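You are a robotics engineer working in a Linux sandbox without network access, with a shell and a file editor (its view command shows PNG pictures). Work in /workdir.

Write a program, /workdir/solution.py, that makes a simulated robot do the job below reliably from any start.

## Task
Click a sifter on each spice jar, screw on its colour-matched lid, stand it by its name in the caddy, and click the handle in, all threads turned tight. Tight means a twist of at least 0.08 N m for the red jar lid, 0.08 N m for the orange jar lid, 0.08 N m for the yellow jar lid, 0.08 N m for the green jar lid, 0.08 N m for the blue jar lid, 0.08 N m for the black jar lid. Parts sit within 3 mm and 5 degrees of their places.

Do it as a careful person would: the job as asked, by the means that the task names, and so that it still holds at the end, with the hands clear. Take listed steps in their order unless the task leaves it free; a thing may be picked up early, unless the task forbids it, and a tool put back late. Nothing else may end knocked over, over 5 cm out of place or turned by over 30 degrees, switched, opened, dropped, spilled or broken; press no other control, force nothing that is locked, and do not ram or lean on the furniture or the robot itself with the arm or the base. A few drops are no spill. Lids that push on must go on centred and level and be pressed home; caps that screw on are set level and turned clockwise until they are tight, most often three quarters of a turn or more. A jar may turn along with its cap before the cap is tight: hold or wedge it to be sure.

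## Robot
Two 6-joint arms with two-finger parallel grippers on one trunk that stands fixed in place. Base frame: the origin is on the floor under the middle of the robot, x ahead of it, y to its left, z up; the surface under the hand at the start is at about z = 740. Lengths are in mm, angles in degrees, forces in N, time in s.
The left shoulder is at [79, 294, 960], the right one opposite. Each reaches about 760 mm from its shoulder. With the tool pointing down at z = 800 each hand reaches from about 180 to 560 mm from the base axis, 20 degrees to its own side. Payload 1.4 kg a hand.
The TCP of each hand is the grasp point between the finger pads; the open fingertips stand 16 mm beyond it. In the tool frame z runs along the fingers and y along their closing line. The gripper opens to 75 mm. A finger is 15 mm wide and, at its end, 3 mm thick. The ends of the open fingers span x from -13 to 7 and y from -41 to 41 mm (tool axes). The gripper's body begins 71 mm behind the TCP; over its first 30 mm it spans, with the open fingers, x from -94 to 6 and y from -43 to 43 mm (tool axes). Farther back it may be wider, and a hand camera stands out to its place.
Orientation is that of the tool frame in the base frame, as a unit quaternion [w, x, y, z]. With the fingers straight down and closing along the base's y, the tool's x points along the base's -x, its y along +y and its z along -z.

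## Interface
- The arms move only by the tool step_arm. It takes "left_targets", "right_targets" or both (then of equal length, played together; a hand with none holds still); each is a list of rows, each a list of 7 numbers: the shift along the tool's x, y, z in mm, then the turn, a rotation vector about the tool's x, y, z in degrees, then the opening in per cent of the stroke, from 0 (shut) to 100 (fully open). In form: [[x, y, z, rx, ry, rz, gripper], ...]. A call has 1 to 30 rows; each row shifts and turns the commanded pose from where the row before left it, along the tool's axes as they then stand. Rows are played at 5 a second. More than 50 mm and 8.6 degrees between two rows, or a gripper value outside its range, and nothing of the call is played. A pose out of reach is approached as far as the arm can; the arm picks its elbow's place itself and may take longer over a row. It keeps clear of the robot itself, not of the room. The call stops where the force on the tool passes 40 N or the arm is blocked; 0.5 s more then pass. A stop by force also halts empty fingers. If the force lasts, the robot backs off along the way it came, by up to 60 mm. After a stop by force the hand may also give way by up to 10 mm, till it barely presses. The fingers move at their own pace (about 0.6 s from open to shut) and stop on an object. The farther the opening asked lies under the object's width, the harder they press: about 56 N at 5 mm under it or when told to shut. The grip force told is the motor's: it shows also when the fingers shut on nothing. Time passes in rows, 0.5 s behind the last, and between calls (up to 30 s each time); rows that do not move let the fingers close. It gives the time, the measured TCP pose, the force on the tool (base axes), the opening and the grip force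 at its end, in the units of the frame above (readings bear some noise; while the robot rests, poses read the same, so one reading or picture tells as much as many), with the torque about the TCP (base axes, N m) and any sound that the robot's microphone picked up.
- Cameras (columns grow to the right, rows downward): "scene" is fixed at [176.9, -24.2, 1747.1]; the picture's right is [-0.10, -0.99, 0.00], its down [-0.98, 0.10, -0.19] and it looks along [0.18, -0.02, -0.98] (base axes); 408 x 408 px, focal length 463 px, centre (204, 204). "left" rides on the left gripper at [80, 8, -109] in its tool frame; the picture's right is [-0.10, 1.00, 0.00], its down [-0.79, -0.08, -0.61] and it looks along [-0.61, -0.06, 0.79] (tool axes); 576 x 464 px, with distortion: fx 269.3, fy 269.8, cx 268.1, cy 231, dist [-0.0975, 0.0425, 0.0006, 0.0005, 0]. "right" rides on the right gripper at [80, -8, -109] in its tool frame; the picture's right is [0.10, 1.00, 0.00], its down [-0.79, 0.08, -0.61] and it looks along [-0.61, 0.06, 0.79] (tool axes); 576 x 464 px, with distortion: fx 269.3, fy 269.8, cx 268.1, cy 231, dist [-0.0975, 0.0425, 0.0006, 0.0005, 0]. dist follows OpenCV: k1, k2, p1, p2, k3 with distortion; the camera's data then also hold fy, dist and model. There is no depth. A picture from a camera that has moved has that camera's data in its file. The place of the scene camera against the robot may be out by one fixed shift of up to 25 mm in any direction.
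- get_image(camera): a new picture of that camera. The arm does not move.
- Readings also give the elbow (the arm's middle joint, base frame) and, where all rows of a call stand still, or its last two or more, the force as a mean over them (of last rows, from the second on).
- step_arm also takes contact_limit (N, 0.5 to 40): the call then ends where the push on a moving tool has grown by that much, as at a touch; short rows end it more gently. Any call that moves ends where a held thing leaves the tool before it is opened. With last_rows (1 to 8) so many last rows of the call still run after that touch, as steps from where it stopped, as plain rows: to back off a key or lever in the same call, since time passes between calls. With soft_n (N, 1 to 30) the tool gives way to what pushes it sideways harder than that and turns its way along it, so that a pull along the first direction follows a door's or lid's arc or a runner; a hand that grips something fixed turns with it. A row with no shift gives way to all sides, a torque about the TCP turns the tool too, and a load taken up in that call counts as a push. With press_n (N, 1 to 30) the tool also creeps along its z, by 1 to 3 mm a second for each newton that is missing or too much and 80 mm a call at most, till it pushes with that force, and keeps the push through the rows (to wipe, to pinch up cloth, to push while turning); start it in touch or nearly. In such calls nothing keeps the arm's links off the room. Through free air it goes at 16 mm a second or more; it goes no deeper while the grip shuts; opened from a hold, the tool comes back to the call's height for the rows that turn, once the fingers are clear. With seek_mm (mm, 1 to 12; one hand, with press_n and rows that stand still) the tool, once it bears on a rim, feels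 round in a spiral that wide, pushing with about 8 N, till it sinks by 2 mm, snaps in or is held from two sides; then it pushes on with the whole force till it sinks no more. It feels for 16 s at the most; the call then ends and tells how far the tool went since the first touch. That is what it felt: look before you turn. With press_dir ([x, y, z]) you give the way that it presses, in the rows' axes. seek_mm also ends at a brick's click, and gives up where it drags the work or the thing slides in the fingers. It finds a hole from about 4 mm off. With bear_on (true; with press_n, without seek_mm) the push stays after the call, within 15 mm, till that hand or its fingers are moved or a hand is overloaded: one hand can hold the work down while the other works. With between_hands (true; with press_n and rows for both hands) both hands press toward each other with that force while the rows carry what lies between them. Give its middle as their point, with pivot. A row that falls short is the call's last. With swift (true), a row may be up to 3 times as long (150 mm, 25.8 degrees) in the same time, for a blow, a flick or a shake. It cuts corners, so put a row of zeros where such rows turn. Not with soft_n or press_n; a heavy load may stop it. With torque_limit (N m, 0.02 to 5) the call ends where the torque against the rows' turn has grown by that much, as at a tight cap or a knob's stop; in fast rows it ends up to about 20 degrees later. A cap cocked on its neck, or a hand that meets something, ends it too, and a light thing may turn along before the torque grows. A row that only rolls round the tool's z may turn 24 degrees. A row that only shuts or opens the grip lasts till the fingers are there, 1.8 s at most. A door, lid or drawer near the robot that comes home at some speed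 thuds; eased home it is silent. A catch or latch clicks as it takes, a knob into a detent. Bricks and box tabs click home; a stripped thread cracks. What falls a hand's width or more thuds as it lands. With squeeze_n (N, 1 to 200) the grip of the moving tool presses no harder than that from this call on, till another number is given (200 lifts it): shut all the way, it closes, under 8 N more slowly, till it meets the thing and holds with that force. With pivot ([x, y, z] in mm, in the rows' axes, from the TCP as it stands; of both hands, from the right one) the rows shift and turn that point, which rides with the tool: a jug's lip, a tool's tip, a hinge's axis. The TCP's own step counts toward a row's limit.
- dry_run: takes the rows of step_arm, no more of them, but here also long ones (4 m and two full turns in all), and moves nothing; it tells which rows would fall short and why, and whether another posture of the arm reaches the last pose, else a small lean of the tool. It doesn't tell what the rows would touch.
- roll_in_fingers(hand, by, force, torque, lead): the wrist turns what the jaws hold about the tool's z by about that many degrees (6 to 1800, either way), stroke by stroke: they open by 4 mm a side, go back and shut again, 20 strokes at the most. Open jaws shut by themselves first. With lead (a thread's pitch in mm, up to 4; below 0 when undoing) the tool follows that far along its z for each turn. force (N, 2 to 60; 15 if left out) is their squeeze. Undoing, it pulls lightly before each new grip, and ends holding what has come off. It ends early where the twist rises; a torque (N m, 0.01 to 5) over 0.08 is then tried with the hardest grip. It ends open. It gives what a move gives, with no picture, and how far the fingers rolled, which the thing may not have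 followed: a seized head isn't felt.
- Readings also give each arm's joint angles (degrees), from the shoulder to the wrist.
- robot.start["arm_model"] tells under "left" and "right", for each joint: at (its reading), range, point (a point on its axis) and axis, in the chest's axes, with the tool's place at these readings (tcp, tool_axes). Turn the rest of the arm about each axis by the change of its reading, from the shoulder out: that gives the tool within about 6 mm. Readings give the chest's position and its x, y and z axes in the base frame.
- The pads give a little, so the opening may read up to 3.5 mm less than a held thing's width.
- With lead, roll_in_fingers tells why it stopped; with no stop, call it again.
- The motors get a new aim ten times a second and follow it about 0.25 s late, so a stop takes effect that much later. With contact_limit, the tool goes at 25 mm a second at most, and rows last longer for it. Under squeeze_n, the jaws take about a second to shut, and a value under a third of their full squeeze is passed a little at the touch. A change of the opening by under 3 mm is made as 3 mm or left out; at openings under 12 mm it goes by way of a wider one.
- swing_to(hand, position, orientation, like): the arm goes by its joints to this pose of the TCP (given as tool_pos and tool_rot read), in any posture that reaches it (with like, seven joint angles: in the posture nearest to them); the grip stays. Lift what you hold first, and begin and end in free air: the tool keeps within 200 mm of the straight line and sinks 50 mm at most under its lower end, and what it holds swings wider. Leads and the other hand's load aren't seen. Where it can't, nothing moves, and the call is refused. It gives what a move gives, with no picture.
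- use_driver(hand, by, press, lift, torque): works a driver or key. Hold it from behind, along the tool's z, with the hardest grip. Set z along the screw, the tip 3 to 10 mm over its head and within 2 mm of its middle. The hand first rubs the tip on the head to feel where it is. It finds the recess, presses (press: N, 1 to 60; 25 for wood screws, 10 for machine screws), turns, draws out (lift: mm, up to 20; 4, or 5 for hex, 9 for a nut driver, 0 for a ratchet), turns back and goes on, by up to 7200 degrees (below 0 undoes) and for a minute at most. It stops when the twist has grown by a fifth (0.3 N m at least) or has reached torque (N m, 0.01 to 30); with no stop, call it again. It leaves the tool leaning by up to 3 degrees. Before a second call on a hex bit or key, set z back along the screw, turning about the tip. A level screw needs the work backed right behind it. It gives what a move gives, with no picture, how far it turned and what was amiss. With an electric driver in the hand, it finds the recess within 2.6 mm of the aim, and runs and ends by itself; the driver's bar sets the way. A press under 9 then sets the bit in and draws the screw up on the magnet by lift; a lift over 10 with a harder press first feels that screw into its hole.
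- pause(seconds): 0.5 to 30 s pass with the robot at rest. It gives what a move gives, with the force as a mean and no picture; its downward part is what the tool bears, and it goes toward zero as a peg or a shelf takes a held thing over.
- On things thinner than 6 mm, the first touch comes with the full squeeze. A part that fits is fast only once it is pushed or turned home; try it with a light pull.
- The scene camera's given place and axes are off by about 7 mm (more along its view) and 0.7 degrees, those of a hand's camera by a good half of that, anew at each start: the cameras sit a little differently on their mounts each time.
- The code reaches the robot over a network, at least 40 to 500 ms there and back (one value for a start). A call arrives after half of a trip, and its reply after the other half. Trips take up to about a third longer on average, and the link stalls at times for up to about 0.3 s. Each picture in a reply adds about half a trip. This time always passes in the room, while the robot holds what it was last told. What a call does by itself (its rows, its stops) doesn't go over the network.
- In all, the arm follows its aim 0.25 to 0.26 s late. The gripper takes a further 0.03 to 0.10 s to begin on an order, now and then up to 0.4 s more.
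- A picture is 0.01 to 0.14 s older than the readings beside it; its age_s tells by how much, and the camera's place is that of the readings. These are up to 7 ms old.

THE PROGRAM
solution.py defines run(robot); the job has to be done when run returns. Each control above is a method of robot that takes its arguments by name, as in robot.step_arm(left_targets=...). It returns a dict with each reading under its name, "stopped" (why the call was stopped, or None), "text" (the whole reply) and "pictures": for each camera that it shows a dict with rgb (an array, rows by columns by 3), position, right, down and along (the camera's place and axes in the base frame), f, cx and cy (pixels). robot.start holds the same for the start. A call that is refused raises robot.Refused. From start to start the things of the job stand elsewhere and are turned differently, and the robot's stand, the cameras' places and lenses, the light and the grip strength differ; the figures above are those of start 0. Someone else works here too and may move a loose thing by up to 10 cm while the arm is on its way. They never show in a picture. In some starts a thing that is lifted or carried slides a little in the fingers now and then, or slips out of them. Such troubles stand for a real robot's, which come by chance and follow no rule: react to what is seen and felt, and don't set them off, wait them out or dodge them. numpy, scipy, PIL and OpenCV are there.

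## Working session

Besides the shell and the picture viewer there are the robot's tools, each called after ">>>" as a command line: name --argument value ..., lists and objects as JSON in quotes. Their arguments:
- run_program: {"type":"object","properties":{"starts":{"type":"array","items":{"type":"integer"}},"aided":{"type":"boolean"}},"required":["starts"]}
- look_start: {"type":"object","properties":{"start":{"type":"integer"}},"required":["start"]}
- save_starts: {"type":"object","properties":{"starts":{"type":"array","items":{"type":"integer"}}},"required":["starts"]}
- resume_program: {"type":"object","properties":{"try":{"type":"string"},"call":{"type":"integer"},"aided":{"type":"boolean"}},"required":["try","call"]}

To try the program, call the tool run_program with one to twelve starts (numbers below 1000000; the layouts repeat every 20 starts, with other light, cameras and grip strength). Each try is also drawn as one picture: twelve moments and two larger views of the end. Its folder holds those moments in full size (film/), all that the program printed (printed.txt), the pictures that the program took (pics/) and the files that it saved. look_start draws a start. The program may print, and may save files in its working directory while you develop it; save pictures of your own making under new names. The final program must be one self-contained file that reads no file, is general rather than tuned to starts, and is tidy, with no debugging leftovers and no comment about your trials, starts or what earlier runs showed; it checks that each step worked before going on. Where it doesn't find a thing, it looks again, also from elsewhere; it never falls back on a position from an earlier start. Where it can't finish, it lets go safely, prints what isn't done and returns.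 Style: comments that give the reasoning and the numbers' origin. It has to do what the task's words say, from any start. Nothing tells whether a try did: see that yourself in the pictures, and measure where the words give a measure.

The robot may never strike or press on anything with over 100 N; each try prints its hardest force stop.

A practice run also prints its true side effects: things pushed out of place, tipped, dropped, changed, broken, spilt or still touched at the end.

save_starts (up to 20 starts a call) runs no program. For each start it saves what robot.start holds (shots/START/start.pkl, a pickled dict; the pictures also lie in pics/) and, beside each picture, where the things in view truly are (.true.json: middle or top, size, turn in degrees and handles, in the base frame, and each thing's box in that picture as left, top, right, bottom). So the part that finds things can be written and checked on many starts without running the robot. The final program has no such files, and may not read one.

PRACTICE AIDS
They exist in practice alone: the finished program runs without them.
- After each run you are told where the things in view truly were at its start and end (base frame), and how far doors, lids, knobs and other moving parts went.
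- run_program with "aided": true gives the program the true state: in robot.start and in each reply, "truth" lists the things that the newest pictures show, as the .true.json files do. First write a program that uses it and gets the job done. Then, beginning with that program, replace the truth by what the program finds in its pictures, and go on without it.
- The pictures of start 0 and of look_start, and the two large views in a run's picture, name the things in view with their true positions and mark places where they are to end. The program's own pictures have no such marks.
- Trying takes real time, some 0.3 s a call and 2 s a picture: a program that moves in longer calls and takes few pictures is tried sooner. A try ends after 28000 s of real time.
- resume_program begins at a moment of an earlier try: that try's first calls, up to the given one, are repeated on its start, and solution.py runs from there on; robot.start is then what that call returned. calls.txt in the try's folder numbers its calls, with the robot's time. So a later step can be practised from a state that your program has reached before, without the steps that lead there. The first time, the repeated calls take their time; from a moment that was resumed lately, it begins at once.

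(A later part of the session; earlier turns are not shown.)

```bash
cd /workdir; wc -l src/*.py; ls
```

```text
  202 src/a_geom.py
  156 src/b_belief.py
  256 src/c_arm.py
  338 src/d_measure.py
  107 src/e_find.py
  188 src/f_room.py
  200 src/g_plan.py
  390 src/h_job.py
 1837 total
__pycache__
aim.py
an1.py
an10.py
an11.py
an12.py
an2.py
an3.py
an4.py
an5.py
an6.py
an7.py
an8.py
an9.py
cl.py
col.py
dev.py
devlib.py
e1.py
e2.py
e3.py
e4.py
e5.py
e6.py
ed.py
exp.py
fd.py
fh.py
fh2.py
fh3.py
fing.pkl
fing.py
fing2.py
jl.py
kin0.py
lay.py
layouts.pkl
layouts0.pkl
lg.sh
parts.py
pics
pl.py
res.py
rm.py
rp.py
runs
rv.py
sh.py
shots
sim.py
solution.py
src
start0
stuck.py
t1.py
t2.py
t3.py
tab.py
tri.py
trial.py
v
vis0.py
```

```bash
cd /workdir; cat src/a_geom.py src/b_belief.py
```

```text
import itertools

import cv2
import numpy as np
from scipy import ndimage

SIDE = {"left": 1, "right": -1}
TABLE = 740.0
UP = np.array([0.0, 0.0, 1.0])
DOWN = np.diag([-1.0, 1.0, -1.0])       # the tool's axes with the fingers straight down


# --------------------------------------------------------------------------
# Poses: 4 x 4 matrices, mm and degrees
# --------------------------------------------------------------------------

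def rot(vector):
    return cv2.Rodrigues(np.radians(np.asarray(vector, float)))[0]


def rotvec(matrix):
    """Rotation vector of a matrix, exact for tiny turns too."""
    skew = np.array([matrix[2, 1] - matrix[1, 2], matrix[0, 2] - matrix[2, 0],
                     matrix[1, 0] - matrix[0, 1]]) / 2
    sine, cosine = np.linalg.norm(skew), (np.trace(matrix) - 1) / 2
    if cosine < -0.9:
        return np.degrees(cv2.Rodrigues(np.ascontiguousarray(matrix))[0].ravel())
    return np.degrees(skew * (np.arctan2(sine, cosine) / sine if sine > 1e-12 else 1))


def frame(position=(0, 0, 0), turn=(0, 0, 0)):
    pose = np.eye(4)
    pose[:3, :3] = turn if np.ndim(turn) == 2 else rot(turn)
    pose[:3, 3] = position
    return pose


def inverse(pose):
    return frame(-pose[:3, :3].T @ pose[:3, 3], pose[:3, :3].T)


def carry(pose, points):
    return np.asarray(points, float) @ pose[:3, :3].T + pose[:3, 3]


def shifted(pose, shift):
    return frame(shift) @ pose


def raised(pose, height):
    return shifted(pose, UP * height)


def twist(start, end):
    """Shift and turn from one pose to another, in base axes."""
    return np.r_[end[:3, 3] - start[:3, 3], rotvec(end[:3, :3] @ start[:3, :3].T)]


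def nudged(pose, step):
    return frame(pose[:3, 3] + step[:3], rot(step[3:]) @ pose[:3, :3])


def line(start, end, mm=25.0, degrees=7.0):
    """Evenly spaced poses after start, up to and including end."""
    step = twist(start, end)
    count = int(max(1, np.ceil(np.linalg.norm(step[:3]) / mm),
                    np.ceil(np.linalg.norm(step[3:]) / degrees)))
    return [nudged(start, step * (i + 1) / count) for i in range(count)]


def pointing(position, heading=0.0, pitch=0.0, lean=0.0):
    """Tool pose: fingers down, leaned to the left, pitched forward, turned to heading."""
    return frame(position, rot([0, 0, heading]) @ rot([0, -pitch, 0]) @ rot([lean, 0, 0]) @ DOWN)


def attitude(pose):
    """Heading, pitch and lean of a tool pose."""
    turn = pose[:3, :3] @ DOWN
    return np.degrees([np.arctan2(turn[1, 0], turn[0, 0]), np.arcsin(np.clip(turn[2, 0], -1, 1)),
                       np.arctan2(turn[2, 1], turn[2, 2])])


def level(heading, length=1.0):
    return length * np.array([np.cos(np.radians(heading)), np.sin(np.radians(heading)), 0])


def bearing(vector):
    return np.degrees(np.arctan2(vector[1], vector[0]))


def wrapped(angle, period=360.0):
    return (angle + period / 2) % period - period / 2


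def lean_of(pose):
    return np.degrees(np.arccos(np.clip(pose[2, 2], -1, 1)))


def apart(a, b):
    """Distance in the table's plane between two poses or points."""
    a, b = (np.asarray(v)[:2, 3] if np.ndim(v) == 2 else np.asarray(v)[:2] for v in (a, b))
    return float(np.linalg.norm(a - b))


# --------------------------------------------------------------------------
# The arm's nominal geometry: robot.start["arm_model"] turned to zero angles
# --------------------------------------------------------------------------

JOINT_RANGE = np.array([[-148, 173], [-88, 118], [2, 175], [-88, 88], [2, 178], [-118, 118]], float)
UPPER_ARM, FOREARM, WRIST = 264.0, np.hypot(60, 245), 74.0
ELBOW_BEND = np.arctan2(60, 245)            # the forearm is cranked by 60 mm
TCP_FROM_WRIST = np.array([44.0, 0.0, 166.3])
# Link, centre of mass (x, inward, z at zero angles) and kg: rough figures, which only
# shape how the sag varies with posture; its size is estimated from the pictures.
MASSES = ((1, (80, 0, 1092), 1.47), (2, (40, 0, 1370), 0.98), (3, (20, 0, 1520), 0.47),
          (4, (20, 0, 1543), 0.4), (5, (20, 70, 1543), 0.7))


class Chain:
    def __init__(self, hand):
        side = self.side = SIDE[hand]
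        self.foot = np.array([60.0, 300.0 * side, 960.0])
        self.points = np.array([[x, 300 * side, z] for x, z in (
            (60, 919), (80, 960), (80, 1224), (20, 1469), (20, 1543), (20, 1543))], float)
        self.axes = np.array([[0, 0, -side], [0, 1, 0], [0, 1, 0], [0, 1, 0],
                              [-side, 0, 0], [0, 1, 0]], float)
        self.home = frame([64, 133.7 * side, 1543],
                          np.array([[1, 0, 0], [0, 0, -side], [0, side, 0]], float))

    def links(self, q):
        pose, poses = np.eye(4), []
        for point, axis, angle in zip(self.points, self.axes, q):
            turn = rot(axis * angle)
            pose = pose @ frame(point - turn @ point, turn)
            poses.append(pose)
        return poses

    def tool(self, q):
        return self.links(q)[-1] @ self.home

    def joint_lines(self, q):
        """A point on each joint's axis and its direction, and the links' poses."""
        links = self.links(q)
        points = np.array([carry(pose, p) for pose, p in zip(links, self.points)])
        axes = np.array([pose[:3, :3] @ a for pose, a in zip(links, self.axes)])
        return points, axes, links

    def torques(self, q, force, point):
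        """Joint torques (N m) that a force at a point gives."""
        points, axes, _ = self.joint_lines(q)
        return (axes * np.cross((point - points) / 1000, force)).sum(1)

    def gravity(self, q):
        points, axes, links = self.joint_lines(q)
        total = np.zeros(6)
        for link, (x, inward, z), mass in MASSES:
            arm = (carry(links[link], [x, (300 - inward) * self.side, z]) - points) / 1000
            total[:link + 1] += (9.81 * mass * (axes[:, 1] * arm[:, 0] - axes[:, 0] * arm[:, 1]))[:link + 1]
        return total

    def polar(self, pose):
        """Distance and bearing from the arm's foot, height, heading against that bearing, pitch
        and lean. Blending these moves the hand as the arm likes it and keeps a load upright."""
        swing = bearing(pose[:3, 3] - self.foot)
        heading, pitch, lean = attitude(pose)
        return np.array([apart(pose, self.foot), swing, pose[2, 3], wrapped(heading - swing), pitch, lean])

    def unpolar(self, values):
        out, swing, height, heading, pitch, lean = values
        return pointing([*(self.foot + level(swing, out))[:2], height], swing + heading, pitch, lean)

    def solve(self, pose):
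        """Joint angles (elbow up) for a tool pose, or None where it is too far."""
        turn = pose[:3, :3]
        wrist = pose[:3, 3] - turn @ TCP_FROM_WRIST - self.foot
        swing = np.arctan2(wrist[1], wrist[0])
        ahead = np.array([np.cos(swing), np.sin(swing), 0])
        aside = np.array([-ahead[1], ahead[0], 0])
        fingers = turn[:, 2]
        pitch = np.arctan2(fingers @ ahead, fingers[2]) % (2 * np.pi)
        out = wrist @ ahead - 20 - WRIST * np.sin(pitch)
        high = wrist[2] - WRIST * np.cos(pitch)
        cosine = (out ** 2 + high ** 2 - UPPER_ARM ** 2 - FOREARM ** 2) / (2 * UPPER_ARM * FOREARM)
        if abs(cosine) > 1:
            return None
        bend = np.arccos(cosine)
        shoulder = np.arctan2(out, high) - np.arctan2(FOREARM * np.sin(bend), UPPER_ARM + FOREARM * cosine)
        elbow = bend + ELBOW_BEND
        pitch_axis = np.cos(pitch) * ahead - np.sin(pitch) * UP
        roll = np.arctan2(pitch_axis @ turn[:, 1], pitch_axis @ turn[:, 0])
        return np.degrees([-self.side * swing, shoulder, elbow, pitch - shoulder - elbow,
                           np.pi / 2 + self.side * np.arcsin(np.clip(fingers @ aside, -1, 1)),
                           self.side * roll])


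def slack(q):
    """Degrees to the nearest joint limit. A straight elbow counts as one, at half weight,
    since the last degrees before it gain no reach and make the arm hard to steer."""
    if q is None:
        return -90.0
    return min((q - JOINT_RANGE[:, 0]).min(), (JOINT_RANGE[:, 1] - q).min(),
               (q[2] - np.degrees(ELBOW_BEND)) / 2)


# --------------------------------------------------------------------------
# Belief: one Kalman filter over the arms' errors, the cameras' and all places
# --------------------------------------------------------------------------

class Belief:
    def __init__(self):
        self.mean = np.zeros(0)
        self.cov = np.zeros((0, 0))

    def add(self, spread, mean=0.0):
        spread = np.asarray(spread, float)
        index = np.arange(len(self.mean), len(self.mean) + len(spread))
        self.mean = np.r_[self.mean, np.zeros(len(spread))]
        self.cov = np.pad(self.cov, (0, len(spread)))
        self.reset(index, spread, mean)
        return index

    def reset(self, index, spread, mean=0.0):
        self.mean[index] = mean
        self.cov[index] = 0
        self.cov[:, index] = 0
        self.cov[index, index] = np.square(spread)

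    def tie(self, index, slopes):
        """Let freshly reset values also share the errors of those that they were derived from."""
        shared = slopes @ self.cov
        self.cov[index] += shared
        self.cov[:, index] += shared.T
        self.cov[np.ix_(index, index)] += shared @ slopes.T

    def loosen(self, index, spread):
        """spread: a deviation for each value, or rows of changes that they may make together."""
        ways = np.diag(spread) if np.ndim(spread) == 1 else spread
        self.cov[np.ix_(index, index)] += ways.T @ ways

    def fade(self, index, keep, spread):
        """Let values that wander about zero lose all but the share keep of what was known."""
        self.mean[index] *= keep
        self.cov[index] *= keep[:, None]
        self.cov[:, index] *= keep
        self.loosen(index, np.sqrt(1 - keep ** 2) * spread)

    def slopes(self, pose_of, index):
        """How a pose (a function of the values) shifts and turns with each value."""
        pose, result = pose_of(self.mean), np.zeros((6, len(self.mean)))
        for i in index:
            values = self.mean.copy()
            values[i] += 1e-3
            result[:, i] = twist(pose, pose_of(values)) / 1e-3
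        return result


class Thing:
    """A rigid thing: a rough pose, in the base frame or in its holder's, and a correction to it.
    Its origin is the middle of its underside."""

    ON_TABLE = np.array([1, 1, 0.01, 0.01, 0.01, 1])

    def __init__(self, belief, kind, colour=None):
        self.belief, self.kind, self.colour = belief, kind, colour
        self.index = belief.add(np.zeros(6))
        self.rough = None       # None while its place is unknown
        self.holder = None      # an arm, or the thing that it sits in
        self.top = None         # of a jar: None, "sifter" or "lid"

    def __str__(self):
        return " ".join(filter(None, (self.colour, self.kind)))

    def stand(self, x, y, yaw=0.0, spread=2.0):
        self.put(frame([x, y, TABLE], [0, 0, yaw]), self.ON_TABLE * spread)

    def put(self, pose, spread, holder=None):
        self.rough, self.holder = pose, holder
        self.belief.reset(self.index, spread)

    def local(self, values=None):
        values = self.belief.mean if values is None else values
        return nudged(self.rough, values[self.index])

    def pose(self, values=None):
        local = self.local(values)
        return local if self.holder is None else self.holder.pose(values) @ local

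    def may_turn(self, axis, pivot, degrees):
        """Allow for a turn about an axis through pivot, both in the holder's frame."""
        turn = degrees * np.asarray(axis)
        self.belief.loosen(self.index, np.r_[np.cross(np.radians(turn), self.local()[:3, 3] - pivot), turn][None])

    @property
    def at(self):
        return self.pose()[:3, 3]

    @property
    def depends_on(self):
        return self.index if self.holder is None else np.r_[self.index, self.holder.index]


# --------------------------------------------------------------------------
# Cameras
# --------------------------------------------------------------------------

def given_pose(picture):
    u, _, v = np.linalg.svd(np.array([picture["right"], picture["down"], picture["along"]], float).T)
    return frame(picture["position"], u @ v)


class View:
    """A picture with its lens and the best known pose of its camera."""

    def __init__(self, picture, pose):
        self.rgb = np.ascontiguousarray(picture["rgb"])
        self.smooth = cv2.GaussianBlur(self.rgb.astype(np.float32), (0, 0), 0.6)
        self.focal = np.array([picture["f"], picture.get("fy", picture["f"])], float)
        self.centre = np.array([picture["cx"], picture["cy"]], float)
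        self.dist = np.array(picture.get("dist", np.zeros(5)), float)
        self.pose = pose
        self.hidden = np.zeros(self.rgb.shape[:2], np.uint8)

    @property
    def eye(self):
        return self.pose[:3, 3]

    def project(self, points):
        local = (np.asarray(points, float) - self.eye) @ self.pose[:3, :3]
        depth = np.maximum(local[..., 2], 1.0)
        x, y = np.clip(local[..., 0] / depth, -3, 3), np.clip(local[..., 1] / depth, -3, 3)
        k1, k2, p1, p2, k3 = self.dist
        r = x * x + y * y
        gain = 1 + r * (k1 + r * (k2 + r * k3))
        return np.stack([x * gain + 2 * p1 * x * y + p2 * (r + 2 * x * x),
                         y * gain + p1 * (r + 2 * y * y) + 2 * p2 * x * y], -1) * self.focal + self.centre

    def sample(self, pixels, image=None):
        image = self.smooth if image is None else image
        pixels = np.asarray(pixels, np.float32)
        grid = pixels.reshape(-1, pixels.shape[-2], 2)
        values = cv2.remap(image, grid[..., 0], grid[..., 1], cv2.INTER_LINEAR,
                           borderMode=cv2.BORDER_REPLICATE)
        return values.reshape(pixels.shape[:-1] + image.shape[2:])

    def shows(self, pixels, border=3):
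        height, width = self.hidden.shape
        inside = ((pixels > border) & (pixels < [width - 1 - border, height - 1 - border])).all(-1)
        return inside & (self.sample(pixels, self.hidden) == 0)

    def hide(self, corners, grow):
        """Mask the convex body with these corners."""
        mix = np.linspace(0, 1, 5)[:, None, None, None]
        points = (mix * corners[:, None] + (1 - mix) * corners[None]).reshape(-1, 3)
        points = points[(points - self.eye) @ self.pose[:3, 2] > 10]
        if len(points):
            hull = cv2.convexHull(np.clip(self.project(points), -3000, 3000).astype(np.int32))
            cv2.fillConvexPoly(self.hidden, hull, 255)
            cv2.polylines(self.hidden, [hull], True, 255, 2 * grow + 1)
```

```bash
cd /workdir; cat src/c_arm.py
```

```text
# --------------------------------------------------------------------------
# An arm: where its hand truly is, and how to get it somewhere
# --------------------------------------------------------------------------

class Setback(Exception):
    """A step did not work; the caller looks again and tries anew."""


STROKE = 75.0
PLAY = np.array([0.07, 0.04, 0.04, 0.06, 0.08, 0.08])       # degrees left unexplained, per joint
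# The joints give like springs (degrees per N m): 80 N m/rad in the arm, 10 in the wrist.
GIVE = np.degrees(1 / np.array([80.0, 80.0, 80.0, 10.0, 10.0, 10.0]))
FRICTION = np.array([0.22, 0.60, 0.48, 0.33, 0.36, 0.40])   # degrees a joint rests short of its aim
STICKING = np.array([0.08, 0.1, 0.08, 0.12, 0.2, 0.2])      # and how much that scatters


def eased(rows):
    """Shares of a way for each row, slow at both ends."""
    count = int(np.ceil(1.3 * rows)) + 1
    return (1 - np.cos(np.pi * np.arange(1, count + 1) / count)) / 2


class Arm:
    """The readings come from the motors. The true pose follows from them through a shifted,
    tilted foot, a zero error in each joint, sag under gravity and the gears' backlash."""

    def __init__(self, robot, hand, belief):
        self.robot, self.hand, self.belief = robot, hand, belief
        self.chain = Chain(hand)
        self.foot = belief.add([8, 6, 4, 0.6, 0.8, 0.01], [0, 0, 0, 0, -0.8, 0])
        self.zero = belief.add([0.5, 0.5, 0.5, 2.2, 2.2, 2.2])
        self.sag = belief.add([0, 0.02, 0.02, 0.08, 0.15, 0.15], [0, 0.04, 0.025, 0.26, 0.2, 0.2])
        self.backlash = belief.add([0.06] * 6, 0.13)
        self.play = belief.add(PLAY)
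        self.index = np.r_[self.foot, self.zero, self.sag, self.backlash, self.play]
        self.mount = belief.add([3.5] * 3 + [0.25] * 3)
        side = SIDE[hand]
        right, along = np.array([-0.0975 * side, 0.9952, 0]), np.array([-0.609, -0.0597 * side, 0.7909])
        self.camera_mount = given_pose({"position": [80, 8 * side, -109.4], "right": right,
                                        "down": np.cross(along, right), "along": along})
        self.reading_bias = np.zeros(3)
        self.lift = 0.0                 # N upward, on a load; below zero while it presses down
        self.lift_point = np.zeros(3)   # where, in the tool frame
        self.trailing = np.zeros(6)     # -1 to 1: where each link lies in its backlash
        self.q = self.chain.solve(self.read_pose(robot.start))
        self.note(robot.start)
        self.note_picture(robot.start["pictures"][hand])
        self.aim, self.aim_is_sure = self.chain.tool(self.q), True
        self.friction, self.droop = FRICTION, np.zeros(6)
        self.opening = 100.0
        self.held, self.held_width = None, 0.0
        self.parked = False
        self.heard = ""
        self.fingers = Thing(belief, "fingers")
        self.fingers.put(np.eye(4), np.zeros(6), self)
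        self.finger_sightings = 0

    # ---- where it is

    def read_pose(self, reply):
        w, x, y, z = reply[self.hand + "_tool_rot"]
        sine = np.linalg.norm([x, y, z])
        turn = np.degrees(2 * np.arctan2(sine, w)) * np.array([x, y, z]) / max(sine, 1e-9)
        return frame(np.array(reply[self.hand + "_tool_pos"]) - self.reading_bias, turn)

    def set_angles(self, q):
        if q is not None:
            moved = np.abs(q - self.q)
            self.trailing = np.clip(self.trailing - (q - self.q) * (moved > 0.1) / 0.15, -1, 1)
            self.belief.fade(self.play, np.exp(-moved / 2 - moved.max() / 40), PLAY)
            self.q = q
        self.load = self.chain.gravity(self.q) - self.effort(self.q)

    def effort(self, q):
        """The joint torques that the lift takes."""
        if not self.lift:
            return np.zeros(6)
        return self.chain.torques(q, self.lift * UP, carry(self.chain.tool(q), self.lift_point))

    def note(self, reply):
        self.reply = reply
        self.width = reply[self.hand + "_grip_width"]
        self.force = np.array(reply.get(self.hand + "_mean force", reply[self.hand + "_ft_force"]))
        self.twist = reply[self.hand + "_torque"][2]
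        self.set_angles(self.chain.solve(self.read_pose(reply)))

    def note_picture(self, picture):
        """A picture's camera data give the read pose with more digits than the readings do."""
        pose = given_pose(picture) @ inverse(self.camera_mount)
        error = np.clip(self.read_pose(self.reply)[:3, 3] - pose[:3, 3], -1, 1)
        self.reading_bias = self.reading_bias + error * (0.3 if self.reading_bias.any() else 1)
        self.set_angles(self.chain.solve(pose))

    def joint_error(self, values, load, trailing):
        weighed = np.tanh(load / 0.1)       # 0.1 N m of weight takes up the backlash
        side = weighed + (1 - np.abs(weighed)) * trailing
        return values[self.zero] + values[self.sag] * load + values[self.backlash] * side + values[self.play]

    def footing(self, values):
        step = values[self.foot]
        return frame(self.chain.foot + step[:3], step[3:]) @ frame(-self.chain.foot)

    def pose(self, values=None):
        values = self.belief.mean if values is None else values
        q = self.q + self.joint_error(values, self.load, self.trailing)
        return self.footing(values) @ self.chain.tool(q)

    def camera_in_hand(self, values=None):
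        values = self.belief.mean if values is None else values
        return nudged(self.camera_mount, values[self.mount])

    def camera(self, values=None):
        return self.pose(values) @ self.camera_in_hand(values)

    def angles_for(self, pose, trailing=0.0):
        """The readings at which the hand truly has this pose, or None."""
        values = self.belief.mean
        q = self.chain.solve(inverse(self.footing(values)) @ pose)
        if q is None:
            return None
        return q - self.joint_error(values, self.chain.gravity(q) - self.effort(q), trailing)

    def slack_at(self, pose):
        values = self.belief.mean
        q = self.chain.solve(inverse(self.footing(values)) @ pose)
        return slack(None if q is None else q - values[self.zero])

    def reachable(self, pose):
        """High up, the wrist can't point straight down far out: the pose tipped outward as needed."""
        across = level(bearing(pose[:3, 3] - self.chain.foot) - 90)
        for tip in np.arange(0, 25, 1.5):
            tipped = nudged(pose, np.r_[0, 0, 0, across * tip])
            if self.slack_at(tipped) >= 2.5:
                return tipped
        return None

    # ---- moving

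    def send(self, aims, rest=0, **options):
        """Play aims (joint readings) as rows. Rows are steps, so the aim is kept track of here."""
        rows, pose = [], self.aim
        for aim in aims:
            for point in line(pose, self.chain.tool(aim), 49, 8.5):
                step = inverse(pose) @ point
                rows.append([*step[:3, 3].tolist(), *rotvec(step[:3, :3]).tolist(), self.opening])
                pose = point
        rows += [[0.0] * 6 + [self.opening]] * rest
        for first in range(0, len(rows), 30):
            reply = self.robot.step_arm(**{self.hand + "_targets": rows[first:first + 30]}, **options)
            self.note(reply)
            self.heard += str(reply.get("heard", ""))
            if reply["stopped"] or f"{self.hand} hand out of reach" in reply["text"]:
                self.aim, self.aim_is_sure = self.chain.tool(self.q), False     # about where the hand is
                raise Setback(f"the {self.hand} arm stopped short: {reply['stopped'] or 'out of reach'}")
        self.aim = pose

    def angles_along(self, poses):
        path, last, trailing = [], self.q, self.trailing
        for pose in poses:
            q = self.angles_for(pose, trailing)
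            if slack(q) < 0.5:
                raise Setback(f"out of the {self.hand} arm's reach")
            trailing = np.clip(trailing - (q - last) / 0.3, -1, 1)
            last = self.angles_for(pose, trailing)
            path.append(last)
        return path

    def follow(self, path, rest=0):
        """Run through joint angles, aiming ahead of each moving joint by its friction."""
        start, anchor, way, aims = self.q, self.q, np.zeros(6), []
        for q in path:
            moving = np.abs(q - anchor) > 0.08
            way = np.where(moving, np.sign(q - anchor), way)
            anchor = np.where(moving, q, anchor)
            aims.append(anchor + way * self.friction + self.droop + GIVE * self.effort(anchor))
        self.send(aims, rest)
        return way * (np.abs(self.q - start) > 0.5), self.q - anchor

    def glide(self, poses, rest=0):
        """Follow poses in free air, and learn a little from where the joints come to rest."""
        way, past = self.follow(self.angles_along(poses), rest)
        past = np.clip(past, -0.5, 0.5) * (way != 0)
        self.friction = self.friction - 0.06 * way * past
        self.droop = self.droop - 0.06 * past

    def slide(self, goal, mm=20.0):
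        """A straight move that starts and ends gently, at about mm a row."""
        start = self.pose()
        step = twist(start, goal)
        rows = max(np.linalg.norm(step[:3]) / mm, np.linalg.norm(step[3:]) / 5)
        self.glide([nudged(start, step * share) for share in eased(rows)])

    def steer(self, goal, point, mm=2.0, rest=0):
        """A short, exact move of a point of the hand. A joint that moves at all sticks and slips
        by a tenth of a degree or two, so only those move that gain more than this puts at risk."""
        wanted = self.angles_along([goal])[0] - self.q
        points, axes, _ = self.chain.joint_lines(self.q)
        lever = np.radians(np.cross(axes, carry(self.chain.tool(self.q), point) - points))
        effect = np.hstack([lever * [1, 1, 0.5], axes * 0.7]).T     # a degree weighs 0.7 mm
        risk = (effect ** 2).sum(0) * STICKING ** 2
        options = []
        for moving in itertools.product((0, 1), repeat=6):
            step = np.linalg.lstsq(effect * moving, effect @ wanted, rcond=None)[0]
            options.append((np.sum((effect @ (wanted - step)) ** 2) + risk @ moving, step))
        step = min(options, key=lambda option: option[0])[1]
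        count = int(np.linalg.norm(step @ lever) / mm) + 2
        self.follow([self.q + step * (i + 1) / count for i in range(count)], rest)

    def miss(self, goal, point):
        return carry(self.pose(), point) - carry(goal, point)

    def settle(self, goal, point, within, tries=5):
        """Correct the hand until this point of it is sideways within so many mm of its goal."""
        for _ in range(tries):
            miss = self.miss(goal, point)
            if np.hypot(*miss[:2]) < within and abs(miss[2]) < 2 * within:
                return
            self.steer(goal, point, rest=1)

    def bear(self, poses, forces, point, rest=0):
        """Hold these poses while pushing down with these forces at a point of the hand.
        The aims lie beyond the poses by what each joint gives under its share of the force."""
        aims, last, self.lift_point = [], self.q, point
        for pose, force in zip(poses, forces):
            self.lift = -force
            q = self.angles_for(pose)
            if slack(q) < 0.5:
                raise Setback(f"out of the {self.hand} arm's reach")
            aims.append(q + GIVE * self.effort(q) + self.droop + self.friction * np.clip((q - last) / 0.5, -1, 1))
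            last = q
        self.send(aims, rest)

    def fix_aim(self):
        """After a stop the aim is known only roughly; a swing to where the hand is sets it anew."""
        position, orientation, like = (self.reply[self.hand + name] for name in
                                       ("_tool_pos", "_tool_rot", "_joint angles"))
        aim = self.read_pose(self.reply)
        self.note(self.robot.swing_to(hand=self.hand, position=position, orientation=orientation, like=like))
        self.aim, self.aim_is_sure = aim, True

    def take(self, thing, weight):
        self.held, self.held_width, self.lift = thing, self.width, weight
        self.lift_point = thing.local()[:3, 3] if thing else np.zeros(3)

    def still_holds(self):
        return self.width > self.held_width - 5

    def open_to(self, width):
        """Takes effect with the next rows."""
        self.opening = float(np.clip(100 * width / STROKE, 0, 100))

    def grip(self, width, **options):
        self.open_to(width)
        self.send([], rest=1, **options)
```

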